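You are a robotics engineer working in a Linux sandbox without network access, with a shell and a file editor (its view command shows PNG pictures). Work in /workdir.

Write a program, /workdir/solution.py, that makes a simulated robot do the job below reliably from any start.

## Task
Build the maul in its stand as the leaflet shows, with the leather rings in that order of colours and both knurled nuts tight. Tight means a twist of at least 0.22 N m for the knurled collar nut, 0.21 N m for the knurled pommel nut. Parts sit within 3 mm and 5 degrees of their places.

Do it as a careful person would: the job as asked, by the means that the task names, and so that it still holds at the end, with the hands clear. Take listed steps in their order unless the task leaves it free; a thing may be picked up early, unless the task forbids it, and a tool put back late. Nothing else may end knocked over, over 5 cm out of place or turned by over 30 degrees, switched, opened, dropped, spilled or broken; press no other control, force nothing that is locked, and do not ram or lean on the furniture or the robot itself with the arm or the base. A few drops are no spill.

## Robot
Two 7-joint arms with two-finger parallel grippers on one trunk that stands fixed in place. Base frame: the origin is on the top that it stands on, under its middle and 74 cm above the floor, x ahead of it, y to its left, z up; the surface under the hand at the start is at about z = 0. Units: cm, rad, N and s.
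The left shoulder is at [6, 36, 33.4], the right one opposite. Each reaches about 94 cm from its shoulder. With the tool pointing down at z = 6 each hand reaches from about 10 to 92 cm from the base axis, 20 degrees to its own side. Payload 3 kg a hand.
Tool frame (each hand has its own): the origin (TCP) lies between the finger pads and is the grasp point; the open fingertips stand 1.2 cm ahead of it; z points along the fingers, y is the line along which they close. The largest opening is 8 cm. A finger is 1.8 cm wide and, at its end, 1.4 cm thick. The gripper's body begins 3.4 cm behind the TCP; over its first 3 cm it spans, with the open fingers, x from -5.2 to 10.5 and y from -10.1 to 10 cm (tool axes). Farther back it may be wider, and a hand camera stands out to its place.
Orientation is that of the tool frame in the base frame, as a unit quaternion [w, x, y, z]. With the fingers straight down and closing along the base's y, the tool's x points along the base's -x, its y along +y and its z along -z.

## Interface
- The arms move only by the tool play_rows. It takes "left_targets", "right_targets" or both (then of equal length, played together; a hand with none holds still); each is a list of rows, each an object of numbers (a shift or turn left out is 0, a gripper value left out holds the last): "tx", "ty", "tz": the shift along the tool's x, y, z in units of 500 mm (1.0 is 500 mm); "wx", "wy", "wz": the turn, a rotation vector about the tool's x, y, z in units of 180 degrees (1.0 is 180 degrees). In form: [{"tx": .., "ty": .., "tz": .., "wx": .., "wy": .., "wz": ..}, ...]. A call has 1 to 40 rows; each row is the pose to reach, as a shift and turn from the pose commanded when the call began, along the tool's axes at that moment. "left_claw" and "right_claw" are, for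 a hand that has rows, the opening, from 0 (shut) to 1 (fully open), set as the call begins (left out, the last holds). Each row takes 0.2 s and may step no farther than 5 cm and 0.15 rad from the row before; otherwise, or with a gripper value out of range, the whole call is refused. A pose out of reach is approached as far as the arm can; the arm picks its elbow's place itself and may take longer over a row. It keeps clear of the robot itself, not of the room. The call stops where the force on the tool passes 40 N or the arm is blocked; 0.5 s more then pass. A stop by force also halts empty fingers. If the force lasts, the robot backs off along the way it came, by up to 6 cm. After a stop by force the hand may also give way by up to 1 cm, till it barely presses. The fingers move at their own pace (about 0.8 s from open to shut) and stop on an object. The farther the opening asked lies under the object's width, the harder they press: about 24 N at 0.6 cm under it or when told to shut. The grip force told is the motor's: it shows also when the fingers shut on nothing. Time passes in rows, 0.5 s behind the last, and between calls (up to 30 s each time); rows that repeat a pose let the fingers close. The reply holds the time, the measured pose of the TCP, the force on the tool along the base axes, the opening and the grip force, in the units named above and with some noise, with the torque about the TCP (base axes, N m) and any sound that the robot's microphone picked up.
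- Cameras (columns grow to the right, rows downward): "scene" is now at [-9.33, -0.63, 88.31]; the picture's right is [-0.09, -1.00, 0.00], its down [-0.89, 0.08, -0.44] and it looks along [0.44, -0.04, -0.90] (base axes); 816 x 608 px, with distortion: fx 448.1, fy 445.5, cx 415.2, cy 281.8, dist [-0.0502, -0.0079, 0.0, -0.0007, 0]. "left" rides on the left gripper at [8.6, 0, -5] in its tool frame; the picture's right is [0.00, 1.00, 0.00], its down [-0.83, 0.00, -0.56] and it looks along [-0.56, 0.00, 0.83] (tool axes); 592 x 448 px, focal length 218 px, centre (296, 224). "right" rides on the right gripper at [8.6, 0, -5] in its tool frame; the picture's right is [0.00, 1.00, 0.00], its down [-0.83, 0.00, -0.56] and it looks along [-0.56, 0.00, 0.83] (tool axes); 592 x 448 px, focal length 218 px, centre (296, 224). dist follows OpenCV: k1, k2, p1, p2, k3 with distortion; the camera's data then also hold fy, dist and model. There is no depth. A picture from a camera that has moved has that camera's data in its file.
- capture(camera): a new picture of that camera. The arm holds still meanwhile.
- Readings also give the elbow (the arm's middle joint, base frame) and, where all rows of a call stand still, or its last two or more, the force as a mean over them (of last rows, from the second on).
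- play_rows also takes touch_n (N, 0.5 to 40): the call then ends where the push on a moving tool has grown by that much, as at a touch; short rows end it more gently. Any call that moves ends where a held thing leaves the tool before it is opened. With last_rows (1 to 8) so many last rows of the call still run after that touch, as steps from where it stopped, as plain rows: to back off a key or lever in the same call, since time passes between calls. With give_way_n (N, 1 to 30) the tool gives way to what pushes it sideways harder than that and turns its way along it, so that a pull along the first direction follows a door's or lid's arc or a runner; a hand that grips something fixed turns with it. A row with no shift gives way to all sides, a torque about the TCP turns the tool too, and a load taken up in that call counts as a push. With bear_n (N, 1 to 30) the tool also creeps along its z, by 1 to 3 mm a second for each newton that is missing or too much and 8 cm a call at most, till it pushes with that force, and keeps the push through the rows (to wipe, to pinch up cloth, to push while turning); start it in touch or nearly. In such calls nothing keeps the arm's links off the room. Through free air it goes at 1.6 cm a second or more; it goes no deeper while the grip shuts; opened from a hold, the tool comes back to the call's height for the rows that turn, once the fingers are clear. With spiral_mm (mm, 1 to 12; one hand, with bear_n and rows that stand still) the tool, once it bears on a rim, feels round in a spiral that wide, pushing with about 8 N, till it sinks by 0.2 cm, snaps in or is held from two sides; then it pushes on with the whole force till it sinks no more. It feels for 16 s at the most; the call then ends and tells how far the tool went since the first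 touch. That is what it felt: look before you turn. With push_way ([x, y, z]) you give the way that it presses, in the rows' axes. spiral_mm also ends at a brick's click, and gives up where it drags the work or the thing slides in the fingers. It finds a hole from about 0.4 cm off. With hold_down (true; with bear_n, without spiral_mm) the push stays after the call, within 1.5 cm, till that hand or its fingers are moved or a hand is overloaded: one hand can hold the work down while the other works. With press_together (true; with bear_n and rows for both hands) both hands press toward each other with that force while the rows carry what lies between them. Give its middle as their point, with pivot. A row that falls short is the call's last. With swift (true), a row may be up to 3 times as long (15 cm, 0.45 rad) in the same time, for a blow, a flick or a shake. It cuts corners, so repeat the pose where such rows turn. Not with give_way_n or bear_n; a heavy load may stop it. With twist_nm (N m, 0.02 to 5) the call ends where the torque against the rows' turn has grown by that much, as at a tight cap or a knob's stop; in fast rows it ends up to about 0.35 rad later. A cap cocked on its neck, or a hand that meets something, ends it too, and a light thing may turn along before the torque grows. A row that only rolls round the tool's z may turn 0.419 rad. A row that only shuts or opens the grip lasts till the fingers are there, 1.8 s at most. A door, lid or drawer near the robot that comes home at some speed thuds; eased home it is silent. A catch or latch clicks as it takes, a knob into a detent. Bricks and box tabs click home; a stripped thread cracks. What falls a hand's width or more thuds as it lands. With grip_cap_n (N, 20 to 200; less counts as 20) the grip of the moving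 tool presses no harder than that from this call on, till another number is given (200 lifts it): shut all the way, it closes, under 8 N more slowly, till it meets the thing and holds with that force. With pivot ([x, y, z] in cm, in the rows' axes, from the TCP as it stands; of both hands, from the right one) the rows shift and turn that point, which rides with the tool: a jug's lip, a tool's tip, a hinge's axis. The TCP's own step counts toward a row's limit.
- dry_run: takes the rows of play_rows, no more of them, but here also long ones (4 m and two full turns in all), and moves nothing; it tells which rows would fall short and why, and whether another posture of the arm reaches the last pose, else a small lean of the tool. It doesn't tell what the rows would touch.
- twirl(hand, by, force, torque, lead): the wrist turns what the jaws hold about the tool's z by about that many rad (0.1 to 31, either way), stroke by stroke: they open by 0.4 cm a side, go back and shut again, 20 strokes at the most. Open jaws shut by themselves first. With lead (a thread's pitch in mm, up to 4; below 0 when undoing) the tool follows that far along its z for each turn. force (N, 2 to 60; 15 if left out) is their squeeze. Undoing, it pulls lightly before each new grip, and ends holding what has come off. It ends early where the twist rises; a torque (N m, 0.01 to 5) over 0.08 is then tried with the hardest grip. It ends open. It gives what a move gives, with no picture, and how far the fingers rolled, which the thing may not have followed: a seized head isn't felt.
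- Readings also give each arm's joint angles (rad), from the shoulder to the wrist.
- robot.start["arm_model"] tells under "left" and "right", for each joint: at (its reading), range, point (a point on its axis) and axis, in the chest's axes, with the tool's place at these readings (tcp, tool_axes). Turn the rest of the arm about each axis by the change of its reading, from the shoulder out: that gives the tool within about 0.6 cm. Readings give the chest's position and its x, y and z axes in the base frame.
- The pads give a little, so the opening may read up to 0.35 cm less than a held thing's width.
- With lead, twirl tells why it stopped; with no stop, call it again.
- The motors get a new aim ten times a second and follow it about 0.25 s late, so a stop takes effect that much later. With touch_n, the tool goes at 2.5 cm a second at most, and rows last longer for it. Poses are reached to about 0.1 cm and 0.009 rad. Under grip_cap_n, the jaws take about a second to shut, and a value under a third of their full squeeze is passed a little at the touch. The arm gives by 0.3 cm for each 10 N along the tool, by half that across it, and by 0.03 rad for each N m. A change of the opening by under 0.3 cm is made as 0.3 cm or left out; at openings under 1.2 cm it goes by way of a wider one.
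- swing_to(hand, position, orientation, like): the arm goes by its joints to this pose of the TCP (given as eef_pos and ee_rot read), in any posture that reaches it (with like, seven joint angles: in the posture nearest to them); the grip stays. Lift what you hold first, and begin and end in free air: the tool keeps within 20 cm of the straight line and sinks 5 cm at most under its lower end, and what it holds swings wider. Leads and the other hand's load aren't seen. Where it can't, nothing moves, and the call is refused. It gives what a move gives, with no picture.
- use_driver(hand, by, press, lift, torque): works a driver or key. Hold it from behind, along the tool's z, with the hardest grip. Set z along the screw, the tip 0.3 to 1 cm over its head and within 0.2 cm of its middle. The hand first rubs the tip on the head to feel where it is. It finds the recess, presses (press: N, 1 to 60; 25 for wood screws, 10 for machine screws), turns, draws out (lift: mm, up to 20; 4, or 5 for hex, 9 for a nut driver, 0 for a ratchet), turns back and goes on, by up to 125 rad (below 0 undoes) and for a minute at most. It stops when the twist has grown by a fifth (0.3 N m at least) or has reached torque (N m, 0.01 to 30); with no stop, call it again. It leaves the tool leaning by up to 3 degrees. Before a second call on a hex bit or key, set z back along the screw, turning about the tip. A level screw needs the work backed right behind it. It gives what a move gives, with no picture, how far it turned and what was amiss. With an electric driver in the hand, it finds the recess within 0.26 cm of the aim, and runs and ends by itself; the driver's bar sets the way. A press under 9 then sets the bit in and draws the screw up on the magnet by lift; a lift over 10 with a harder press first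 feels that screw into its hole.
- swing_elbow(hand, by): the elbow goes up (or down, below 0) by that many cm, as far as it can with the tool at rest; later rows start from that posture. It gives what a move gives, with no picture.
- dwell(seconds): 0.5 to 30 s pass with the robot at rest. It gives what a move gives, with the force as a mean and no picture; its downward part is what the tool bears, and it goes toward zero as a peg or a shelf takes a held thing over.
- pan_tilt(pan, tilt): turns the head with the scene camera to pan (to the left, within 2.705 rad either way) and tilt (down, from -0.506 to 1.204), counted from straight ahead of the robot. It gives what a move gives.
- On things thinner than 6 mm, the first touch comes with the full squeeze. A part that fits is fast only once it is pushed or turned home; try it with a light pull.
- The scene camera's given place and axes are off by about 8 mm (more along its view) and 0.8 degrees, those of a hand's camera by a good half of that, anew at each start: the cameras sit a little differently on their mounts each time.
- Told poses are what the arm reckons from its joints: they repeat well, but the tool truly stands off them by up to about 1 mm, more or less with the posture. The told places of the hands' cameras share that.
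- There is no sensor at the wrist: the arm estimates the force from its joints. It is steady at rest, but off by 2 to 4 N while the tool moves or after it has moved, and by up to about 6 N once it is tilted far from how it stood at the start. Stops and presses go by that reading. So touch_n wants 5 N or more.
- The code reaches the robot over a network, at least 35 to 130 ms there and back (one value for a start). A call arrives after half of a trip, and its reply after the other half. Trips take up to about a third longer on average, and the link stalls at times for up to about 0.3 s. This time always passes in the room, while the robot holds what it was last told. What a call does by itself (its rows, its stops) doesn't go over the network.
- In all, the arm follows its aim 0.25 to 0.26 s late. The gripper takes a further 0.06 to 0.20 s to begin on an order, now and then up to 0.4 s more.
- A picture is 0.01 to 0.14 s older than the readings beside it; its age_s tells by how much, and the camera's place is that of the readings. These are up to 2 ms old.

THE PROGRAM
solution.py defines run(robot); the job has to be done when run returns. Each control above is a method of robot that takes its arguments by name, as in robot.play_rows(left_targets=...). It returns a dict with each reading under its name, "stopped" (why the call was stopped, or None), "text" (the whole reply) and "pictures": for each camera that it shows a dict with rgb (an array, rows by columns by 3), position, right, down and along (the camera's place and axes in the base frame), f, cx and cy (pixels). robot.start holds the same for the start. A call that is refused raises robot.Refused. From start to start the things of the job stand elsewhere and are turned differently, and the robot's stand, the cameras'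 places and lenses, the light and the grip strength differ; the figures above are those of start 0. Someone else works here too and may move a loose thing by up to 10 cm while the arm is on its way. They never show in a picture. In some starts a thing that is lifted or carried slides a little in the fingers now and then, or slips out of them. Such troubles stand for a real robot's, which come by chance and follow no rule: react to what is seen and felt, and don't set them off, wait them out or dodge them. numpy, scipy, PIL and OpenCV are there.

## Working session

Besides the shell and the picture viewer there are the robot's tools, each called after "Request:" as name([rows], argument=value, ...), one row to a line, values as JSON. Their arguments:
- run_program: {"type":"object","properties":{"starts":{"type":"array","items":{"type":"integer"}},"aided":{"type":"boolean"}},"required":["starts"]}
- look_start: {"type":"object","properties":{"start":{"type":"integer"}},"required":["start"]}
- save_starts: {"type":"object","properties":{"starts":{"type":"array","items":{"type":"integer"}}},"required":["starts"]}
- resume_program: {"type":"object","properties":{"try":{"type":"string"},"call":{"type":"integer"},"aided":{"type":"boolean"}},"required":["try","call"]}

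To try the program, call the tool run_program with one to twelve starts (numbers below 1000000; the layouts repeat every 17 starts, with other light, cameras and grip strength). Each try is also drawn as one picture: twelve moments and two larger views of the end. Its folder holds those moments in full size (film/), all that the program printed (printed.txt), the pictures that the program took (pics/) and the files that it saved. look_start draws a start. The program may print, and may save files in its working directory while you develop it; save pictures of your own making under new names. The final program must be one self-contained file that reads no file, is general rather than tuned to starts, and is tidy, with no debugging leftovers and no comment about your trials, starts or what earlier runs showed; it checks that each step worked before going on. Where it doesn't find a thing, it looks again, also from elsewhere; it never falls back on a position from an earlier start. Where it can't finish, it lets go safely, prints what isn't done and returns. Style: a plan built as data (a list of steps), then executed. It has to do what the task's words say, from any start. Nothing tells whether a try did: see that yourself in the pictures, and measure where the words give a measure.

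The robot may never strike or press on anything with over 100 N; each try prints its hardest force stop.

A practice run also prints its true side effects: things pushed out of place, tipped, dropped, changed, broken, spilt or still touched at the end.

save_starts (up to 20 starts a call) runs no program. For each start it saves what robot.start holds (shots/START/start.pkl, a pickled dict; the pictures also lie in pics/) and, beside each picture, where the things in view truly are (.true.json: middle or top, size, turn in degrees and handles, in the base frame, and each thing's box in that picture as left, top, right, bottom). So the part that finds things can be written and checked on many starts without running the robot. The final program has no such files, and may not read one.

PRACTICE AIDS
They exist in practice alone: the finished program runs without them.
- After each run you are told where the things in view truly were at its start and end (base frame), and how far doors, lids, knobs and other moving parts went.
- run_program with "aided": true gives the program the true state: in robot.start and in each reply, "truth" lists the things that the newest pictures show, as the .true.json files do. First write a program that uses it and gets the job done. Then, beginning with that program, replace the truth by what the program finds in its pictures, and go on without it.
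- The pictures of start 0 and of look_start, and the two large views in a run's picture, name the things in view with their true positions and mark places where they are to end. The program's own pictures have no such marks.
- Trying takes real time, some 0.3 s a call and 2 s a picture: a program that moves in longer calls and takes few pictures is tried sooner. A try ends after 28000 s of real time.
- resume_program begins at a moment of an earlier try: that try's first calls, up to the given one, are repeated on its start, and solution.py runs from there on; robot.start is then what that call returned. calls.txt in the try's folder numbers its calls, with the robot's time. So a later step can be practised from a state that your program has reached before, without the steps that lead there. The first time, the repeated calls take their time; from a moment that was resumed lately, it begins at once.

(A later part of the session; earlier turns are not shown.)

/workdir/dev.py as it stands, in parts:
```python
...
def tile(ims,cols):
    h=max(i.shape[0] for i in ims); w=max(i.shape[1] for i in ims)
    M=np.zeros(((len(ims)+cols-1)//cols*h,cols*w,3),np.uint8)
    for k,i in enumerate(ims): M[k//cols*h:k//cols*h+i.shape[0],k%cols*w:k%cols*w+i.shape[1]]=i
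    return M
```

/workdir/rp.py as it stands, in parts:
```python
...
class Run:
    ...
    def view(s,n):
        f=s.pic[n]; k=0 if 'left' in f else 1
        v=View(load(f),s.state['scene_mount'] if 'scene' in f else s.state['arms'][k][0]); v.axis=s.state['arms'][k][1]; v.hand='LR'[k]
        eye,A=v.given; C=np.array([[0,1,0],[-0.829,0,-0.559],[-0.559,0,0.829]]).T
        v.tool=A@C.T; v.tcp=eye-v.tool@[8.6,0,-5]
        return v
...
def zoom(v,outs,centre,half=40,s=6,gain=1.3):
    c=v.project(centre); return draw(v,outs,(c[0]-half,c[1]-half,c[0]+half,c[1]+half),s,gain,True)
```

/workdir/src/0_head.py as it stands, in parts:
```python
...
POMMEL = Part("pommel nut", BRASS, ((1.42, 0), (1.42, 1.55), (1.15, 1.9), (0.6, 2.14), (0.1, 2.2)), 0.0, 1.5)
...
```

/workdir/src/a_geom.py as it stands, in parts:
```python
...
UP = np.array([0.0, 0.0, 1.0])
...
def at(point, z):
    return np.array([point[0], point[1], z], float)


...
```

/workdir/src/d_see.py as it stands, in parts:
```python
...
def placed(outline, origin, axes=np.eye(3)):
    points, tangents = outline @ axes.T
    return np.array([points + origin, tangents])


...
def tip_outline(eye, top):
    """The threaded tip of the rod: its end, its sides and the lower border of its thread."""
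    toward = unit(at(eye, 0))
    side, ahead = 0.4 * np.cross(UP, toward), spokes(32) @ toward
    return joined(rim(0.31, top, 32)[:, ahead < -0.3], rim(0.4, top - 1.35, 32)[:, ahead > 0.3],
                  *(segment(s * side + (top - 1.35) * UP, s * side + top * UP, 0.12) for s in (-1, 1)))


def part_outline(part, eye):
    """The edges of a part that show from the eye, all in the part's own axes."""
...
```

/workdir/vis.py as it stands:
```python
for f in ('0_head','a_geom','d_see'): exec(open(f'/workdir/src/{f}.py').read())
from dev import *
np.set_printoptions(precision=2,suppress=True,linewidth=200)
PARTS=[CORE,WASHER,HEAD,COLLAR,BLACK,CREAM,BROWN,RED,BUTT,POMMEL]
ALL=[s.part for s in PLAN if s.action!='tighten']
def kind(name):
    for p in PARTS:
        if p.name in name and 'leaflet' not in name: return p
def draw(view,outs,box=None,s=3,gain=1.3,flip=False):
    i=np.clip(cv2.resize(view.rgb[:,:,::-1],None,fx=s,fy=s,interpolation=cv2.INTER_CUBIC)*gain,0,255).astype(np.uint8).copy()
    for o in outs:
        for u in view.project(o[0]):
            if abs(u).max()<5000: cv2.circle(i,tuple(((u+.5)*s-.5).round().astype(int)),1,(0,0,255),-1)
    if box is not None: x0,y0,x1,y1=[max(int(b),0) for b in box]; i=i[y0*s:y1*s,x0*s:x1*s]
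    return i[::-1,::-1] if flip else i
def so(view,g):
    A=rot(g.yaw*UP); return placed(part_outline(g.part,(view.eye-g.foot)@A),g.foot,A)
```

```bash
cd /workdir; pkill -f "sleep 60"; pkill -f top.txt; head -30 v/top.txt; for i in 1 3 4 5; do stat -c '%w %y %n' runs/041_start$i/log.txt | cut -c12-19,47-56,72-; done; cut -c1-175 runs/041_start1/log.txt | sed -n '4,50p'
```

```text
05:57:22
%CPU %MEM COMMAND
 0.4  0.4 python3.13
 0.2  0.3 process_api
 0.2  0.0 kdamond.0
 0.0  0.0 kworker/1:1-cgroup_pidlist_destroy
 0.0  0.0 kworker/0:0-mm_percpu_wq
05:58:22
%CPU %MEM COMMAND
 0.4  0.4 python3.13
 0.2  0.3 process_api
 0.2  0.0 kdamond.0
 0.0  0.0 kworker/1:1-cgroup_pidlist_destroy
 0.0  0.0 kworker/0:0-virtio_vsock
05:59:22
%CPU %MEM COMMAND
 0.4  0.4 python3.13
 0.2  0.3 process_api
 0.2  0.0 kdamond.0
 0.0  0.0 kworker/1:1-events
 0.0  0.0 kworker/0:0-events
06:00:22
%CPU %MEM COMMAND
 0.4  0.4 python3.13
 0.2  0.3 process_api
 0.2  0.0 kdamond.0
 0.0  0.0 kworker/1:1-events_power_efficient
 0.0  0.0 kworker/0:0-mm_percpu_wq
06:01:22
%CPU %MEM COMMAND
06:01:45 06:33:45. runs/041_start1/log.txt
06:01:46 06:10:42. runs/041_start3/log.txt
06:01:45 06:07:56. runs/041_start4/log.txt
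06:01:46 06:10:23. runs/041_start5/log.txt
#38 STATE done 0
#43 sharpen core [59.8  31.42  0.  ] 49.5 0.63 TRUE [59.9, 31.3, 10.2] yaw -16.0 tilt 0 z [0.0, 20.4]
#46 sharpen core [59.83 31.46  0.  ] 44.8 0.59 TRUE [59.9, 31.3, 10.2] yaw -16.0 tilt 0 z [0.0, 20.4]
#51 find_held core foot [59.95 31.51  0.01] intool [ 0.02  0.16 18.79] lean [ 0.1 -0.1] yaw 44.3 TRUE [59.9, 31.3, 10.2] yaw -16.0 tilt 0 z [0.0, 20.4]
#56 find_held core foot [35.89  4.53 11.01] intool [-0.01  0.19 18.79] lean [ 0.1 -0.1] yaw -24.5 TRUE [35.8, 4.5, 21.2] yaw -91.0 tilt 0 z [11.0, 31.4]
#56 find_axis [ 0.03 -0.02  0.  ]
#58 find_held core foot [35.97  4.62  2.87] intool [ 0.04  0.14 18.74] lean [ 0.  -0.1] yaw -27.0 TRUE [35.8, 4.6, 13.0] yaw -96.0 tilt 0 z [2.8, 23.2]
#60 100.9 play_ l [35.77, 4.68, 20.83] F [0.5, 0.5, 0.3] w 0.76 stopped in row 6 (left hand): the force on the tool changed by as much as was asked; the commanded pose now lie
#62 find_held core foot [35.96  4.57  3.27] intool [ 0.07  0.18 18.76] lean [-0.1 -0.1] yaw -28.7 TRUE [35.8, 4.5, 13.4] yaw -96.0 tilt 0 z [3.2, 23.7]
#64 find_held core foot [35.94  4.57  2.9 ] intool [ 0.05  0.18 18.75] lean [-0.  -0.1] yaw -29.8 TRUE [35.8, 4.5, 13.1] yaw -97.0 tilt 0 z [2.8, 23.3]
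#66 106.5 play_ l [35.66, 4.62, 20.81] F [-0.5, 0.4, 0.9] w 0.76 stopped in row 6 (left hand): the force on the tool changed by as much as was asked; the commanded pose now li
#68 find_held core foot [35.82  4.54  3.29] intool [ 0.02  0.16 18.75] lean [ 0.1 -0.1] yaw -32.9 TRUE [35.6, 4.5, 13.4] yaw -97.0 tilt 0 z [3.2, 23.7]
#70 find_held core foot [35.95  4.67  2.93] intool [ 0.02  0.18 18.73] lean [ 0.1 -0.1] yaw -25.5 TRUE [35.8, 4.6, 13.1] yaw -95.0 tilt 0 z [2.8, 23.3]
#72 112.1 play_ l [36.05, 4.66, 20.63] F [-1.4, -0.8, 0.6] w 0.76 stopped in row 6 (left hand): the force on the tool changed by as much as was asked; the commanded pose now l
#74 find_held core foot [36.02  4.54  3.09] intool [-0.01  0.18 18.72] lean [ 0.1 -0.1] yaw -22.7 TRUE [35.9, 4.5, 13.2] yaw -94.0 tilt 0 z [3.0, 23.5]
#76 find_held core foot [35.82  4.69  2.92] intool [-0.03  0.18 18.71] lean [ 0.2 -0.1] yaw -31.1 TRUE [35.7, 4.6, 13.1] yaw -101.0 tilt 1 z [2.8, 23.3]
#78 117.8 play_ l [35.67, 4.57, 20.8] F [-1.1, 0.4, -0.4] w 0.76 stopped in row 6 (left hand): the force on the tool changed by as much as was asked; the commanded pose now li
#80 find_held core foot [35.7   4.6   3.29] intool [-0.05  0.18 18.73] lean [ 0.3 -0.1] yaw -35.6 TRUE [35.6, 4.5, 13.4] yaw -102.0 tilt 0 z [3.2, 23.7]
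#82 find_held core foot [35.91  4.65  2.91] intool [-0.04  0.18 18.73] lean [ 0.2 -0.1] yaw -27.2 TRUE [35.8, 4.6, 13.1] yaw -96.0 tilt 0 z [2.8, 23.3]
#84 123.5 play_ l [35.66, 4.78, 20.8] F [-0.2, -1.1, 1.0] w 0.76 stopped in row 6 (left hand): the force on the tool changed by as much as was asked; the commanded pose now li
#86 find_held core foot [35.81  4.7   3.29] intool [-0.05  0.19 18.71] lean [ 0.3 -0.1] yaw -28.2 TRUE [35.6, 4.7, 13.5] yaw -96.0 tilt 0 z [3.2, 23.7]
#88 find_held core foot [35.94  4.4   2.89] intool [-0.06  0.16 18.74] lean [ 0.3 -0.1] yaw -35.7 TRUE [35.8, 4.4, 13.0] yaw -98.0 tilt 0 z [2.8, 23.3]
#90 129.1 play_ l [35.76, 4.57, 20.79] F [-0.7, 0.5, -0.6] w 0.76 stopped in row 6 (left hand): the force on the tool changed by as much as was asked; the commanded pose now l
#92 find_held core foot [35.93  4.51  3.29] intool [-0.05  0.16 18.7 ] lean [ 0.3 -0.1] yaw -24.1 TRUE [35.7, 4.5, 13.4] yaw -98.0 tilt 0 z [3.2, 23.7]
the core's foot does not enter the socket; trying again
#94 find_held core foot [35.92  4.52 11.09] intool [-0.04  0.16 18.71] lean [ 0.2 -0.1] yaw -28.8 TRUE [35.8, 4.5, 21.2] yaw -91.0 tilt 0 z [11.0, 31.5]
#98 139.8 play_ l [42.73, 16.58, 18.79] F [0.2, -0.2, -1.2] w 0.76 stopped in row 10 (left hand): the force on the tool changed by as much as was asked; the commanded pose now
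sits 0.19968273 0.21423644
#102 sits_at core 1.2 False TRUE [42.7, 16.5, 10.2] yaw -61.0 tilt 0 z [0.0, 20.5]
sits 0.17096415 0.18774839
#104 sits_at core 1.2 False TRUE [42.7, 16.5, 10.2] yaw -61.0 tilt 0 z [0.0, 20.5]
#108 sharpen core [42.6  16.53  0.  ] 0.8 0.73 TRUE [42.7, 16.5, 10.2] yaw -61.0 tilt 0 z [0.0, 20.5]
#111 sharpen core [42.69 16.47  0.  ] 0.5 0.7 TRUE [42.7, 16.5, 10.2] yaw -61.0 tilt 0 z [0.0, 20.5]
#116 find_held core foot [42.76 16.41 -0.01] intool [-0.02  0.13 18.78] lean [ 0.1 -0.1] yaw 8.9 TRUE [42.7, 16.5, 10.2] yaw -61.0 tilt 0 z [0.0, 20.4]
#120 find_held core foot [35.87  4.44 11.09] intool [ 0.05  0.13 18.76] lean [-0.1 -0.1] yaw -31.9 TRUE [35.9, 4.6, 21.3] yaw -99.0 tilt 0 z [11.1, 31.5]
#120 find_axis [ 0.01 -0.02  0.  ]
#122 find_held core foot [35.91  4.71  2.9 ] intool [ 0.02  0.13 18.72] lean [-0.1 -0.1] yaw -29.6 TRUE [35.9, 4.7, 13.1] yaw -98.0 tilt 0 z [2.8, 23.3]
#124 169.1 play_ l [35.81, 4.61, 20.78] F [-1.3, 0.1, -0.9] w 0.76 stopped in row 5 (left hand): the force on the tool changed by as much as was asked; the commanded pose now 
#126 find_held core foot [35.76  4.59  3.23] intool [-0.05  0.14 18.72] lean [ 0.2 -0.1] yaw -30.9 TRUE [35.8, 4.6, 13.4] yaw -98.0 tilt 0 z [3.2, 23.6]
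#128 find_held core foot [35.88  4.54  2.93] intool [-0.05  0.18 18.7 ] lean [ 0.2 -0.1] yaw -27.4 TRUE [35.9, 4.7, 13.1] yaw -97.0 tilt 0 z [2.9, 23.3]
#130 174.7 play_ l [35.92, 4.87, 20.76] F [-2.1, 1.1, 1.7] w 0.76 stopped in row 6 (left hand): the force on the tool changed by as much as was asked; the commanded pose now l
#132 find_held core foot [35.87  4.61  3.21] intool [-0.07  0.17 18.73] lean [ 0.2 -0.1] yaw -31.2 TRUE [35.9, 4.7, 13.4] yaw -97.0 tilt 0 z [3.2, 23.6]
#134 find_held core foot [35.87  4.62  2.96] intool [-0.12  0.18 18.72] lean [ 0.4 -0.1] yaw -30.2 TRUE [35.9, 4.7, 13.1] yaw -95.0 tilt 0 z [2.9, 23.4]
#136 180.2 play_ l [36.06, 4.57, 20.58] F [-1.4, -1.0, 0.8] w 0.76 stopped in row 6 (left hand): the force on the tool changed by as much as was asked; the commanded pose now 
#138 find_held core foot [35.95  4.65  3.05] intool [-0.09  0.18 18.71] lean [ 0.3 -0.1] yaw -31.4 TRUE [36.0, 4.7, 13.2] yaw -94.0 tilt 0 z [3.0, 23.5]
#140 find_held core foot [35.81  4.44  2.9 ] intool [-0.09  0.15 18.71] lean [ 0.3 -0.1] yaw -25.9 TRUE [35.8, 4.6, 13.1] yaw -93.0 tilt 0 z [2.8, 23.3]
#142 185.8 play_ l [35.69, 4.86, 20.74] F [-1.5, -0.8, 0.4] w 0.76 stopped in row 6 (left hand): the force on the tool changed by as much as was asked; the commanded pose now 
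```

```bash
cd /workdir && cut -c1-175 runs/041_start1/log.txt | sed -n '/STATE done 4/,/STATE done 5/p' | tail -12;  cut -c1-175 runs/041_start1/log.txt | sed -n '/STATE done 14/,$p'; grep -h "^sits" runs/041_start*/log.txt | awk '{printf "%.2f/%.2f ", $2,$3}'
```

```text
stroke 2.3 twist -0.03 [ 0.01 -0.08 10.7 ] 3.66 22.0
#376 find_gap collar nut 0.09853868283682174 TRUE [36.0, 4.5, 9.9] yaw -41.0 tilt 0 z [9.1, 10.7]
stroke 1.28 twist -0.15 [-0.06  0.01 10.68] 3.73 23.5
stroke 1.28 twist 0.13 [ 0.01 -0.04 10.69] 3.7 22.7
#387 find_gap collar nut 0.034911523584843174 TRUE [36.0, 4.5, 9.8] yaw 171.0 tilt 0 z [9.0, 10.6]
stroke 0.35 twist 0.0 [-0.12 -0.06 10.73] 3.7 23.3
stroke 0.35 twist 0.12 [-0.05 -0.01 10.7 ] 3.66 23.1
stroke 0.35 twist 0.13 [-0.08 -0.04 10.68] 3.73 23.0
stroke 0.35 twist 0.29 [-0.01 -0.05 10.73] 3.7 22.7
stroke 0.35 twist 0.29 [-0.13 -0.06 10.67] 3.7 22.8
#410 find_gap collar nut 0.007939677787641 TRUE [36.0, 4.5, 9.8] yaw 106.0 tilt 0 z [9.0, 10.6]
#413 STATE done 5
#656 STATE done 14
#660 sharpen butt plate [27.95 15.84  0.  ] -0.0 0.7 TRUE [28.1, 15.9, 0.4] yaw 44.0 tilt 0 z [0.0, 0.8]
#663 sharpen butt plate [27.88 15.85  0.  ] 0.0 0.65 TRUE [28.1, 15.9, 0.4] yaw 44.0 tilt 0 z [0.0, 0.8]
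#668 find_held butt plate foot [27.83 15.79 -0.  ] intool [-0.01  0.04  1.32] lean [1.3 0.1] yaw -0.0 TRUE [28.1, 15.8, 0.4] yaw 45.0 tilt 0 z [0.0, 0.8]
#673 find_held butt plate foot [35.95  4.36 24.24] intool [0.02 0.07 1.23] lean [-0.2  0.1] yaw -14.8 TRUE [36.1, 4.4, 24.6] yaw 30.0 tilt 0 z [24.1, 25.0]
#673 find_axis [-0.09  0.04  0.  ]
#675 992.6 play_ r [35.84, 4.6, 20.93] F [-1.6, -0.4, 1.8] w 3.23 stopped in row 11 (right hand): the force on the tool changed by as much as was asked; the commanded pose now
sits 0.85599005 0.9323192
#678 sits_at butt plate 19.6 True TRUE [36.0, 4.5, 20.0] yaw 30.0 tilt 0 z [19.6, 20.4]
#678 STATE done 15
#683 sharpen pommel nut [34.74 16.3   0.  ] -0.0 0.73 TRUE [34.8, 16.3, 1.1] yaw -174.0 tilt 0 z [0.0, 2.2]
#686 sharpen pommel nut [34.61 16.44  0.  ] -0.0 0.62 TRUE [34.8, 16.3, 1.1] yaw -174.0 tilt 0 z [0.0, 2.2]
#691 find_held pommel nut foot [34.47 16.47  0.  ] intool [-0.09  0.07  1.52] lean [ 3.1 -0.1] yaw 0.0 TRUE [34.8, 16.2, 1.1] yaw -174.0 tilt 0 z [0.0, 2.2]
#696 find_held pommel nut foot [35.91  4.55 23.87] intool [-0.12  0.02  1.53] lean [ 4.1 -0.1] yaw -29.6 TRUE [36.0, 4.2, 25.0] yaw 157.0 tilt 0 z [23.9, 26.1]
#696 find_axis [0.01 0.17 0.  ]
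#698 1016.9 play_ r [36.01, 4.51, 23.14] F [-0.4, -1.5, 1.2] w 2.74 stopped in row 5 (right hand): the force on the tool changed by as much as was asked; the commanded pose no
#700 find_held pommel nut foot [35.85  4.59 23.9 ] intool [-0.18  0.03  1.54] lean [ 6.1 -0.1] yaw -30.0 TRUE [36.0, 4.1, 25.0] yaw 156.0 tilt 1 z [23.9, 26.1]
#700 find_axis [0.   0.19 0.  ]
#702 1020.8 play_ r [36.05, 4.47, 23.14] F [0.0, -0.8, 1.4] w 2.74 stopped in row 5 (right hand): the force on the tool changed by as much as was asked; the commanded pose now
#704 find_held pommel nut foot [35.86  4.58 23.85] intool [-0.17  0.01  1.51] lean [ 5.9 -0.1] yaw -30.0 TRUE [36.0, 4.1, 25.0] yaw 155.0 tilt 1 z [23.8, 26.1]
#704 find_axis [-0.    0.19  0.  ]
#706 1024.7 play_ r [36.14, 4.5, 23.14] F [-1.2, -1.3, 1.7] w 2.74 stopped in row 5 (right hand): the force on the tool changed by as much as was asked; the commanded pose now
#708 find_held pommel nut foot [35.87  4.7  23.85] intool [-0.22  0.01  1.53] lean [ 7.8 -0.1] yaw -29.9 TRUE [36.0, 4.2, 25.0] yaw 155.0 tilt 2 z [23.8, 26.2]
the pommel nut has slid in the fingers; trying again
#710 find_held pommel nut foot [35.87  4.68 23.86] intool [-0.21  0.02  1.52] lean [ 7.4 -0.1] yaw -29.9 TRUE [36.0, 4.2, 25.0] yaw 155.0 tilt 2 z [23.8, 26.2]
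#715 1034.3 play_ r [38.86, -11.41, 1.47] F [0.2, 0.0, 1.4] w 2.74 stopped in row 10 (right hand): the force on the tool changed by as much as was asked; the commanded pose no
sits 0.09769625 0.0145684825
#720 sits_at pommel nut 21.05 False TRUE [38.8, -11.8, 1.1] yaw 124.0 tilt 0 z [0.0, 2.2]
sits 0.12935825 0.3050354
#722 sits_at pommel nut 21.05 False TRUE [38.8, -11.8, 1.1] yaw 124.0 tilt 0 z [0.0, 2.2]
#727 sharpen pommel nut [ 38.77 -11.69   0.  ] 0.0 0.66 TRUE [38.8, -11.8, 1.1] yaw 124.0 tilt 0 z [0.0, 2.2]
#730 sharpen pommel nut [ 38.72 -11.6    0.  ] 0.0 0.6 TRUE [38.8, -11.8, 1.1] yaw 124.0 tilt 0 z [0.0, 2.2]
#735 find_held pommel nut foot [ 38.6  -11.43   0.  ] intool [-0.15  0.01  1.49] lean [1.6 0.2] yaw 0.0 TRUE [38.7, -11.8, 1.1] yaw 124.0 tilt 0 z [0.0, 2.2]
#740 find_held pommel nut foot [35.83  4.72 23.94] intool [-0.22  0.06  1.43] lean [4.2 0.2] yaw 0.0 TRUE [36.0, 4.3, 25.0] yaw 124.0 tilt 0 z [23.9, 26.1]
#740 find_axis [-0.01  0.23  0.  ]
#742 1065.0 play_ r [36.06, 4.5, 23.08] F [-0.2, -1.8, -0.1] w 2.71 stopped in row 5 (right hand): the force on the tool changed by as much as was asked; the commanded pose no
#744 find_held pommel nut foot [35.83  4.73 23.94] intool [-0.26  0.05  1.49] lean [5.7 0.2] yaw 0.1 TRUE [36.0, 4.3, 25.0] yaw 123.0 tilt 1 z [23.9, 26.2]
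#744 find_axis [-0.01  0.22  0.  ]
#746 1069.0 play_ r [36.13, 4.44, 23.08] F [0.0, -1.2, 1.8] w 2.71 stopped in row 5 (right hand): the force on the tool changed by as much as was asked; the commanded pose now
#748 find_held pommel nut foot [35.77  4.69 23.98] intool [-0.29  0.05  1.44] lean [6.8 0.2] yaw 0.1 TRUE [35.9, 4.2, 25.1] yaw 123.0 tilt 3 z [23.9, 26.3]
the pommel nut has slid in the fingers; trying again
#750 find_held pommel nut foot [35.76  4.7  23.96] intool [-0.29  0.06  1.46] lean [7.1 0.2] yaw 0.1 TRUE [35.9, 4.2, 25.1] yaw 123.0 tilt 3 z [23.9, 26.3]
#755 1078.4 play_ r [38.93, -11.5, 1.52] F [-1.2, -0.4, -0.8] w 2.71 stopped in row 10 (right hand): the force on the tool changed by as much as was asked; the commanded pose 
sits 0.08074039 0.014555668
#760 sits_at pommel nut 21.05 False TRUE [38.8, -11.7, 1.1] yaw 91.0 tilt 0 z [0.0, 2.2]
sits 0.10482086 0.29869702
#762 sits_at pommel nut 21.05 False TRUE [38.8, -11.7, 1.1] yaw 91.0 tilt 0 z [0.0, 2.2]
#767 sharpen pommel nut [ 38.81 -11.68   0.  ] 0.0 0.65 TRUE [38.8, -11.7, 1.1] yaw 91.0 tilt 0 z [0.0, 2.2]
#770 sharpen pommel nut [ 38.82 -11.59   0.  ] -0.0 0.6 TRUE [38.8, -11.7, 1.1] yaw 91.0 tilt 0 z [0.0, 2.2]
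#775 find_held pommel nut foot [ 38.72 -11.41  -0.  ] intool [-0.14  0.04  1.45] lean [ 2.3 -0. ] yaw 0.0 TRUE [38.8, -11.7, 1.1] yaw 91.0 tilt 0 z [0.0, 2.2]
#780 find_held pommel nut foot [35.86  4.68 23.92] intool [-0.21  0.03  1.42] lean [ 5. -0.] yaw 0.2 TRUE [36.0, 4.3, 25.0] yaw 92.0 tilt 0 z [23.9, 26.1]
#780 find_axis [0.   0.16 0.  ]
#782 1111.1 play_ r [36.06, 4.46, 23.08] F [1.1, -2.6, 1.8] w 2.71 stopped in row 5 (right hand): the force on the tool changed by as much as was asked; the commanded pose now
#784 find_held pommel nut foot [35.88  4.62 23.95] intool [-0.21  0.    1.45] lean [ 5.1 -0. ] yaw 0.2 TRUE [36.0, 4.2, 25.0] yaw 92.0 tilt 0 z [23.9, 26.2]
#784 find_axis [0.01 0.16 0.  ]
#786 1115.0 play_ r [36.02, 4.42, 23.08] F [-0.2, -0.1, 1.2] w 2.71 stopped in row 5 (right hand): the force on the tool changed by as much as was asked; the commanded pose no
#788 find_held pommel nut foot [35.9   4.67 23.96] intool [-0.23  0.01  1.43] lean [ 5.9 -0. ] yaw -0.2 TRUE [36.0, 4.3, 25.0] yaw 91.0 tilt 1 z [23.9, 26.2]
#788 find_axis [-0.    0.15  0.  ]
#790 1119.0 play_ r [36.23, 4.42, 23.05] F [-0.9, -1.8, 0.7] w 2.71 stopped in row 5 (right hand): the force on the tool changed by as much as was asked; the commanded pose no
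#792 find_held pommel nut foot [35.82  4.68 23.93] intool [-0.26  0.03  1.45] lean [ 6.9 -0. ] yaw -0.2 TRUE [36.0, 4.2, 25.0] yaw 91.0 tilt 1 z [23.9, 26.2]
#792 find_axis [0.   0.15 0.  ]
#794 1123.0 play_ r [35.89, 4.36, 23.06] F [-0.4, -1.2, 2.3] w 2.71 stopped in row 5 (right hand): the force on the tool changed by as much as was asked; the commanded pose no
#796 find_held pommel nut foot [35.81  4.68 23.92] intool [-0.28  0.03  1.47] lean [ 7.7 -0. ] yaw -0.2 TRUE [36.0, 4.2, 25.1] yaw 91.0 tilt 2 z [23.9, 26.2]
the pommel nut has slid in the fingers; trying again
#798 find_held pommel nut foot [35.81  4.67 23.91] intool [-0.27  0.04  1.48] lean [ 7.3 -0. ] yaw -0.2 TRUE [36.0, 4.2, 25.1] yaw 91.0 tilt 2 z [23.9, 26.2]
#803 1132.5 play_ r [38.87, -11.49, 1.49] F [0.5, -0.2, 1.8] w 2.71 stopped in row 10 (right hand): the force on the tool changed by as much as was asked; the commanded pose n
sits 0.106376596 0.014820473
#808 sits_at pommel nut 21.05 False TRUE [38.8, -11.8, 1.1] yaw 60.0 tilt 0 z [0.0, 2.2]
sits 0.09524419 0.3041047
#810 sits_at pommel nut 21.05 False TRUE [38.8, -11.8, 1.1] yaw 60.0 tilt 0 z [0.0, 2.2]
#815 sharpen pommel nut [ 38.78 -11.72   0.  ] 0.0 0.65 TRUE [38.8, -11.8, 1.1] yaw 60.0 tilt 0 z [0.0, 2.2]
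#818 sharpen pommel nut [ 38.75 -11.61   0.  ] 0.0 0.61 TRUE [38.8, -11.8, 1.1] yaw 60.0 tilt 0 z [0.0, 2.2]
#823 find_held pommel nut foot [ 38.7  -11.45  -0.  ] intool [-0.11  0.03  1.52] lean [1.9 0.1] yaw 0.0 TRUE [38.8, -11.8, 1.1] yaw 60.0 tilt 0 z [0.0, 2.2]
#828 find_held pommel nut foot [35.94  4.59 23.84] intool [-0.21  0.03  1.52] lean [5.7 0.1] yaw 0.2 TRUE [36.1, 4.2, 25.0] yaw 61.0 tilt 0 z [23.9, 26.1]
#828 find_axis [0.02 0.16 0.  ]
#830 1164.8 play_ r [36.14, 4.41, 23.16] F [0.3, 0.5, 0.7] w 2.71 stopped in row 5 (right hand): the force on the tool changed by as much as was asked; the commanded pose now 
#832 find_held pommel nut foot [35.78  4.59 23.87] intool [-0.2   0.06  1.5 ] lean [5.6 0.1] yaw 0.2 TRUE [35.9, 4.2, 25.0] yaw 61.0 tilt 0 z [23.9, 26.1]
#832 find_axis [-0.    0.15  0.  ]
#834 1168.7 play_ r [36.05, 4.38, 23.14] F [-1.1, -1.2, 1.4] w 2.71 stopped in row 5 (right hand): the force on the tool changed by as much as was asked; the commanded pose no
#836 find_held pommel nut foot [35.84  4.7  23.93] intool [-0.21 -0.01  1.51] lean [5.9 0.1] yaw 0.2 TRUE [35.9, 4.3, 25.0] yaw 61.0 tilt 0 z [23.9, 26.1]
#836 find_axis [0.03 0.18 0.  ]
#838 1172.7 play_ r [36.19, 4.43, 23.13] F [0.6, -0.4, 0.9] w 2.71 stopped in row 5 (right hand): the force on the tool changed by as much as was asked; the commanded pose now
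#840 find_held pommel nut foot [35.82  4.68 23.9 ] intool [-0.21  0.01  1.47] lean [5.7 0.1] yaw 0.2 TRUE [35.9, 4.3, 25.0] yaw 61.0 tilt 0 z [23.9, 26.1]
#840 find_axis [0.03 0.18 0.  ]
#842 1176.6 play_ r [35.87, 4.47, 23.13] F [-0.6, -1.9, 1.7] w 2.71 stopped in row 5 (right hand): the force on the tool changed by as much as was asked; the commanded pose no
#844 find_held pommel nut foot [35.9   4.59 23.88] intool [-0.21  0.03  1.51] lean [5.6 0.1] yaw 0.2 TRUE [36.0, 4.2, 25.0] yaw 61.0 tilt 0 z [23.9, 26.1]
#844 find_axis [0.03 0.15 0.  ]
#846 1180.8 play_ r [36.05, 4.61, 22.59] F [-0.5, -1.7, 3.3] w 2.71 stopped in row 6 (right hand): the force on the tool changed by as much as was asked; the commanded pose no
sits 0.64012355 0.9198565
#849 sits_at pommel nut 21.05 True TRUE [36.0, 4.5, 22.2] yaw 61.0 tilt 0 z [21.1, 23.3]
#849 STATE done 16
#851 dry_run right hand would fall short: row 11, 12 (row 11: joint 2, 7 at its end (1 is at the shoulder); short by 0.1 cm and 0.75 rad; another posture of the arm reaches th
#853 dry_run right hand would fall short: row 11, 12 (row 11: joint 2, 7 at its end (1 is at the shoulder); short by 0.1 cm and 1.274 rad; another posture of the arm reaches t
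#855 dry_run right hand would fall short: row 11, 12 (row 11: joint 2, 7 at its end (1 is at the shoulder); short by 0.1 cm and 1.274 rad; another posture of the arm reaches t
#857 dry_run right hand would fall short: row 11, 12 (row 11: joint 2, 7 at its end (1 is at the shoulder); short by 0.1 cm and 0.75 rad; another posture of the arm reaches th
#859 dry_run right hand would fall short: row 11, 12 (row 11: joint 2, 7 at its end (1 is at the shoulder); short by 0.1 cm and 0.75 rad; another posture of the arm reaches th
#864 find_gap pommel nut 0.74217124105969 TRUE [36.0, 4.5, 22.2] yaw 61.0 tilt 0 z [21.1, 23.3]
stroke 2.31 twist -0.09 [ 0.02 -0.03 21.83] 2.81 23.2
stroke 2.31 twist -0.04 [ 0.04 -0.01 21.85] 2.74 22.5
stroke 2.31 twist -0.01 [ 0.04 -0.05 21.81] 2.81 23.1
stroke 2.31 twist -0.03 [ 0.01 -0.01 21.86] 2.77 22.9
stroke 2.31 twist 0.0 [ 0.04 -0.02 21.83] 2.74 22.5
stroke 2.31 twist -0.01 [ 0.02 -0.01 21.81] 2.81 22.3
stroke 2.31 twist -0.06 [ 0.04  0.   21.81] 2.71 23.4
stroke 2.31 twist -0.04 [ 0.05  0.   21.85] 2.77 22.6
stroke 2.31 twist 0.02 [ 0.03 -0.01 21.83] 2.77 22.6
stroke 2.31 twist 0.0 [ 0.01  0.   21.81] 2.77 22.8
stroke 2.31 twist 0.0 [ 0.03 -0.06 21.83] 2.74 23.2
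stroke 2.31 twist -0.02 [ 0.01 -0.02 21.81] 2.74 22.9
stroke 2.31 twist -0.03 [ 0.01  0.   21.79] 2.77 23.5
stroke 2.31 twist 0.0 [ 0.01 -0.04 21.82] 2.71 22.7
stroke 2.31 twist -0.02 [ 0.04 -0.05 21.83] 2.77 22.3
#927 find_gap pommel nut 0.03103547724484662 TRUE [36.0, 4.5, 21.5] yaw -40.0 tilt 0 z [20.4, 22.6]
stroke 1.2 twist -0.02 [ 0.07 -0.05 21.84] 2.74 23.4
stroke 1.2 twist 0.0 [ 0.06 -0.02 21.84] 2.74 23.2
stroke 1.2 twist -0.04 [ 0.04 -0.03 21.88] 2.77 22.8
stroke 1.2 twist 0.04 [ 0.02  0.   21.82] 2.77 22.6
stroke 1.2 twist 0.09 [ 0.04 -0.05 21.86] 2.71 23.4
stroke 1.2 twist 0.15 [ 0.05 -0.05 21.83] 2.71 23.5
stroke 1.2 twist 0.1 [ 0.05 -0.04 21.89] 2.71 23.3
stroke 1.2 twist 0.16 [ 0.04 -0.02 21.86] 2.71 22.8
stroke 1.2 twist 0.16 [ 0.06 -0.04 21.84] 2.71 23.0
#966 find_gap pommel nut -0.03803703501643899 TRUE [36.0, 4.5, 21.4] yaw 38.0 tilt 0 z [20.3, 22.5]
The pommel nut is wrung with the hardest grip, but a twist of 0.21 N m was not felt.
#969 STATE done 17
The maul is built.
0.20/0.21 0.17/0.19 0.20/0.20 0.19/0.20 0.68/0.31 0.85/0.99 0.81/0.98 0.84/0.97 0.84/0.91 0.75/0.93 0.72/0.89 0.72/0.81 0.73/0.88 0.72/0.90 0.75/0.95 0.81/0.98 0.84/0.94 0.86/0.93 0.10/0.01 0.13/0.31 0.08/0.01 0.10/0.30 0.11/0.01 0.10/0.30 0.64/0.92 0.78/0.41 0.48/0.03 0.55/0.03 0.88/1.00 0.78/0.98 0.44/0.03 0.54/0.03 0.73/0.98 0.84/0.91 0.89/0.89 0.78/0.88 0.63/0.77 0.82/0.87 0.79/0.92 0.77/0.88 0.66/0.95 0.62/0.84 0.61/0.87 0.58/0.73 0.80/0.42 0.39/0.02 0.41/0.02 0.85/0.99 0.88/0.99 0.87/0.95 0.85/0.92 0.83/0.97 0.70/0.79 0.71/0.82 0.72/0.83 0.70/0.92 0.71/0.86 0.87/0.98 0.77/0.78 
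```

```bash
cd /workdir && cut -c1-175 runs/041_start4/log.txt | head -18; grep -B4 -A4 "slipped" runs/041_start[35]/log.txt | cut -c16-200; grep -h ODD runs/041*/log.txt
```

```text
#20 calibrate 5 (array([ 0.2 ,  0.06,  0.52,  0.01,  0.  , -0.  ]), array([36.08,  4.41,  0.  ]))
#33 calibrate 5 (array([-0.18,  0.07,  0.89,  0.  ,  0.01,  0.01]), array([36.05,  4.47,  0.  ]))
#38 calibrate 1 (array([ 0.12,  0.18, -0.08, -0.  ,  0.  , -0.01]), array([36.08,  4.41,  0.  ]))
#38 STATE done 0
#45 sharpen core [37.3  19.57  0.  ] 15.9 0.73 TRUE [37.3, 19.5, 10.2] yaw -43.0 tilt 0 z [0.0, 20.4]
#48 sharpen core [37.29 19.63  0.  ] 16.5 0.71 TRUE [37.3, 19.5, 10.2] yaw -43.0 tilt 0 z [0.0, 20.4]
#53 find_held core foot [37.34 19.66  0.08] intool [ 0.07 -0.05 18.71] lean [-0.1 -0. ] yaw 16.3 TRUE [37.3, 19.5, 10.2] yaw -43.0 tilt 0 z [0.0, 20.4]
#57 find_held core foot [36.08  4.34 11.13] intool [ 0.05 -0.06 18.68] lean [-0.1 -0. ] yaw 29.7 TRUE [36.1, 4.2, 21.2] yaw -29.0 tilt 0 z [11.0, 31.5]
#57 find_axis [-0.09  0.09  0.  ]
#59 find_held core foot [36.03  4.47  2.96] intool [ 0.14 -0.08 18.59] lean [-0.3 -0. ] yaw 30.1 TRUE [36.0, 4.4, 13.0] yaw -29.0 tilt 0 z [2.7, 23.2]
#61 97.3 play_ r [35.84, 4.69, 20.0] F [-1.7, 1.2, -2.0] w 0.77 stopped in row 8 (right hand): the force on the tool changed by as much as was asked; the commanded pose now li
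sits 0.61933845 0.84205085
#64 sits_at core 1.2 False TRUE [36.0, 4.5, 11.4] yaw -29.0 tilt 0 z [1.2, 21.6]
the core is not seen in its place; trying again
sits 0.6131143 0.8672428
#66 sits_at core 1.2 False TRUE [36.0, 4.5, 11.4] yaw -29.0 tilt 0 z [1.2, 21.6]
sits 0.5786659 0.73280877
#68 sits_at core 1.2 False TRUE [36.0, 4.5, 11.4] yaw -29.0 tilt 0 z [1.2, 21.6]
/log.txt-#70 sharpen brass washer [42.99  8.84  0.  ] 0.0 0.87 TRUE [43.1, 8.9, 0.4] yaw -110.0 tilt 0 z [0.0, 0.8]
/log.txt-#73 sharpen brass washer [42.96  8.85  0.  ] 0.0 0.82 TRUE [43.1, 8.9, 0.4] yaw -110.0 tilt 0 z [0.0, 0.8]
/log.txt-#78 find_held brass washer foot [42.92  8.81  0.  ] intool [-0.05  0.01  1.39] lean [1.5 0.1] yaw -0.0 TRUE [43.0, 8.9, 0.4] yaw -109.0 tilt 0 z [0.0, 0.8]
/log.txt-#79 114.1 play_ l [42.92, 8.94, 14.31] F [1.6, 3.3, -0.1] w 1.42 stopped in row 6 (left hand): the held thing left the tool; the commanded pose is now the measured one
/log.txt:the brass washer has slipped out of the fingers; trying again
/log.txt-sits 0.47651058 0.0294514
/log.txt-#93 sits_at brass washer 2.2 False TRUE [42.8, 9.2, 0.4] yaw -107.0 tilt 0 z [0.0, 0.8]
/log.txt-sits 0.54888433 0.029430557
/log.txt-#95 sits_at brass washer 2.2 False TRUE [42.8, 9.2, 0.4] yaw -107.0 tilt 0 z [0.0, 0.8]

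/log.txt-#149 sharpen collar nut [32.84 15.88  0.  ] 0.0 0.77 TRUE [32.9, 16.0, 0.8] yaw 140.0 tilt 0 z [0.0, 1.6]
/log.txt-#152 sharpen collar nut [32.86 15.9   0.  ] 0.0 0.76 TRUE [32.9, 16.0, 0.8] yaw 140.0 tilt 0 z [0.0, 1.6]
/log.txt-#157 find_held collar nut foot [32.9  15.96  0.  ] intool [-0.08 -0.03  1.36] lean [-0.4 -0.2] yaw -0.0 TRUE [32.8, 16.0, 0.8] yaw 140.0 tilt 0 z [0.0, 1.6]
/log.txt-#158 225.3 play_ r [32.82, 15.88, 13.64] F [-0.1, -1.0, -1.6] w 0.0 stopped in row 5 (right hand): the held thing left the tool; the commanded pose is now the measured one
/log.txt:the collar nut has slipped out of the fingers; trying again
/log.txt-sits 0.43683526 0.029415801
/log.txt-#172 sits_at collar nut 10.05 False TRUE [32.3, 16.3, 0.8] yaw 143.0 tilt 0 z [0.0, 1.6]
/log.txt-sits 0.5381928 0.029115539
/log.txt-#174 sits_at collar nut 10.05 False TRUE [32.3, 16.3, 0.8] yaw 143.0 tilt 0 z [0.0, 1.6]

/log.txt-#68 sharpen brass washer [41.05 31.26  0.  ] 0.0 0.84 TRUE [41.1, 31.3, 0.4] yaw 178.0 tilt 0 z [0.0, 0.8]
/log.txt-#71 sharpen brass washer [41.04 31.25  0.  ] 0.0 0.77 TRUE [41.1, 31.3, 0.4] yaw 178.0 tilt 0 z [0.0, 0.8]
/log.txt-#76 find_held brass washer foot [41.08 31.22 -0.  ] intool [ 0.01 -0.05  1.32] lean [1.4 0. ] yaw -0.0 TRUE [41.1, 31.2, 0.4] yaw 179.0 tilt 0 z [0.0, 0.8]
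/log.txt-#77 115.0 play_ r [41.03, 31.17, 11.77] F [0.9, 0.3, -0.5] w 0.0 stopped in row 5 (right hand): the held thing left the tool; the commanded pose is now the measured one
/log.txt:the brass washer has slipped out of the fingers; trying again
/log.txt-sits 0.38848907 0.022288354
/log.txt-#90 sits_at brass washer 2.2 False TRUE [41.2, 31.2, 0.4] yaw -177.0 tilt 0 z [0.0, 0.8]
/log.txt-sits 0.41476545 0.024314102
/log.txt-#92 sits_at brass washer 2.2 False TRUE [41.2, 31.2, 0.4] yaw -177.0 tilt 0 z [0.0, 0.8]
```

```bash
cd /workdir; for r in 030 031 032 033; do echo == $r; ls -d runs/${r}_*; cut -c1-160 runs/${r}_*/printed.txt | head -34; done; sed -n '/^def run/,$p' runs/032_*/solution.py | head -40
```

```text
== 030
runs/030_start1
['clock: 978.6', 'right_eef_pos: [35.94, 4.59, 21.69]', 'right_ee_rot: [0.002, -0.516, 0.856, -0.006]', 'right_force: [0.6, -2.0, -1.0]', 'right_mean force: [0.
   TRUE knurled pommel nut [36.0, 4.5, 21.5] -165.0 0 [20.4, 22.6]
['clock: 997.4', 'right_eef_pos: [36.05, 4.61, 21.69]', 'right_ee_rot: [0.009, -0.09, 0.996, -0.007]', 'right_force: [-0.9, -1.0, 1.0]', 'right_mean force: [-0.
   TRUE knurled pommel nut [36.0, 4.5, 21.5] -166.0 0 [20.4, 22.6]
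['clock: 1022.2', 'right_eef_pos: [36.07, 4.5, 21.67]', 'right_ee_rot: [0.008, -0.162, 0.987, -0.008]', 'right_force: [-0.2, 0.4, 1.9]', 'right_mean force: [-0.
   TRUE knurled pommel nut [36.0, 4.5, 21.5] -166.0 0 [20.4, 22.6]
['clock: 1038.3', 'right_eef_pos: [36.12, 4.48, 21.66]', 'right_ee_rot: [0.012, 0.283, 0.959, -0.003]', 'right_force: [0.7, -1.1, 1.7]', 'right_mean force: [0.6
   TRUE knurled pommel nut [36.0, 4.5, 21.5] -168.0 0 [20.4, 22.6]
== 031
runs/031_start1
[ 0.48  0.04  0.46  2.35 -0.04  0.76 -0.12]
4.2 [ 0.04  0.1   0.12  0.09  0.08  0.08  0.08 -0.03 -0.05 -0.06 -0.02  0.01
  0.1 ] 0.09 [36.02  4.48 21.8 ] [4.22, 4.22, 4.22, 4.22]
   TRUE knurled collar nut [36.0, 4.5, 9.8] 60.0 0 [9.0, 10.6]
   TRUE knurled pommel nut [36.0, 4.5, 21.5] -165.0 0 [20.4, 22.6]
0 [-0.03  0.22  0.14  0.14  0.17  0.12  0.16  0.13  0.15  0.21  0.25  0.25
  0.21] 0.02 [36.01  4.51 21.81] [2.71, 2.77, 2.74, 2.71]
   TRUE knurled collar nut [36.0, 4.5, 9.8] 59.0 0 [9.0, 10.6]
   TRUE knurled pommel nut [36.0, 4.5, 21.5] -170.0 0 [20.4, 22.6]
0 [0.02 0.03 0.18 0.26 0.21 0.26 0.14 0.08 0.08 0.04 0.1  0.19 0.27] 0.03 [35.99  4.5  21.82] [2.71, 2.74, 2.77, 2.71]
   TRUE knurled collar nut [36.0, 4.5, 9.8] 58.0 0 [9.0, 10.6]
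   TRUE knurled pommel nut [36.0, 4.5, 21.5] -172.0 0 [20.4, 22.6]
== 032
runs/032_start1
[(0.0,), (22.4, 22.56, 4.5), (22.2, 22.56, 9.1), (22.0, 22.48, 11.4), (21.8, 22.39, 13.1), (21.6, 22.16, 14.3), (21.4, 22.1, 17.9), (21.2, 22.03, 18.7), (21.0, 
4.2 0.1 [(0.04, '-', 0.02), (0.02, '-', -0.01), (0.02, 0.49, 0.06), (-0.01, 0.18, 0.04)]
4.2 0.17 [(0.01, '-', 0.07), (0.02, '-', 0.08), (-0.01, '-', 0.04), (0.05, '-', -0.03)]
4.2 0.24 [(-0.03, '-', 0.03), (0.0, '-', 0.04), (0.08, '-', 0.0), (0.1, '-', -0.1)]
4.2 0.31 [(0.04, '-', -0.07), (0.02, '-', -0.02), (0.01, '-', 0.06), (0.04, '-', -0.07)]
4.2 0.38 [(0.02, '-', 0.01), (-0.11, '-', 0.05), (0.01, '-', 0.07), (-0.01, '-', 0.09)]
4.2 0.45 [(0.0, '-', -0.05), (0.0, '-', -0.03), (-0.03, '-', 0.03), (-0.07, '-', -0.01)]
4.2 0.55 [(-0.03, '-', -0.06), (0.01, '-', -0.04), (-0.1, '-', -0.08), (0.07, '-', 0.04)]
0 0.1 [(-0.05, 0.02, -0.09), (0.05, 0.03, 0.11), (0.04, 0.11, 0.0), (0.07, 0.1, 0.03)]
0 0.17 [(0.05, 0.07, 0.07), (0.07, 0.08, -0.06), (0.05, 0.31, 0.03), (0.03, 0.11, 0.02)]
0 0.24 [(0.02, 0.17, 0.02), (0.09, 0.53, 0.09), (0.1, 0.41, 0.07), (-0.09, 0.18, -0.02)]
0 0.31 [(-0.13, 0.13, 0.02), (-0.1, 0.1, -0.02), (-0.02, 0.49, 0.06), (0.11, '-', 0.15)]
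0 0.38 [(0.04, '-', 0.19), (0.0, '-', 0.21), (0.06, '-', 0.07), (0.12, '-', -0.08)]
0 0.45 [(-0.03, '-', 0.16), (-0.02, '-', 0.17), (0.05, '-', 0.12), (0.01, '-', 0.15)]
0 0.55 [(0.07, '-', 0.1), (0.05, '-', 0.24), (-0.01, '-', 0.14), (0.04, '-', 0.11)]
   TRUE knurled collar nut [36.0, 4.5, 9.8] 57.0 0 [9.0, 10.6]
   TRUE knurled pommel nut [36.0, 4.5, 21.5] -176.0 0 [20.4, 22.6]
== 033
def run(robot):
    raw=robot; robot=Spy(robot,False); S=np.array([36.,4.5]); room,L,R=setup(robot,S,(61,-.6))
    arm=R; arm.robot=raw; y=bearing(-arm.axes[:,0])+.5
    arm.line(at(S,22.6),tool_axes(y)); arm.grip(0); out=[arm.force[2]]
    for z in np.arange(22.4,20.9,-.2):
        arm.line(at(S,z)); out.append((round(z,1),arm.pos[2],arm.force[2]))
    print([tuple(map(float,np.atleast_1d(o))) for o in out]); arm.grip(4.2); arm.aim=arm.pos,arm.axes
    arm.line(at(S,21.85))
    for op in (4.2,0):
      for th in (.1,.17,.24,.31,.38,.45,.55):
        res=[]
        for k in range(4):
            y0=y+.37*k
            arm.line(at(S,21.85),tool_axes(y0),opening=4.2); arm.grip(op); m0=arm.moment[2]
            ok=arm.line(at(S,21.85),tool_axes(y0-.7),twist_nm=th)
            res.append((float(m0),'-' if ok else round(float(wrap(y0-bearing(-arm.axes[:,0]))),2),float(arm.moment[2]))); arm.grip(4.2)
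        print(op,th,res)
    show_truth(robot,'pommel','collar')ls: cannot access 'runs/033_*': No such file or directory
cut: 'runs/033_*/printed.txt': No such file or directory
```

```bash
cd /workdir && python3 - <<'E'
from rp import *
ims=[]
r=Run('041_start4')
for n in (64,66,68):
    v=r.view(n); ims.append(zoom(v,[placed(tip_outline(v.eye-v.axis,21.6),v.axis)],at(v.axis,20.8),30,6))
for n in (59,):
    v=r.view(n); ims.append(zoom(v,[placed(tip_outline(v.eye-v.tcp,1.6),v.tcp)],v.tcp+0.5*UP,30,6))
r=Run('041_start1')
for n,f in ((691,None),(696,None),(740,None),(849,21.1)):
    v=r.view(n); ft=at(v.axis,f) if f else v.tcp-1.5*UP
    ims.append(zoom(v,[placed(part_outline(POMMEL,v.eye-ft),ft)],ft+UP,45,4))
cv2.imwrite('v/a.png',tile(ims,4))
E
```

```text
(no output)
```

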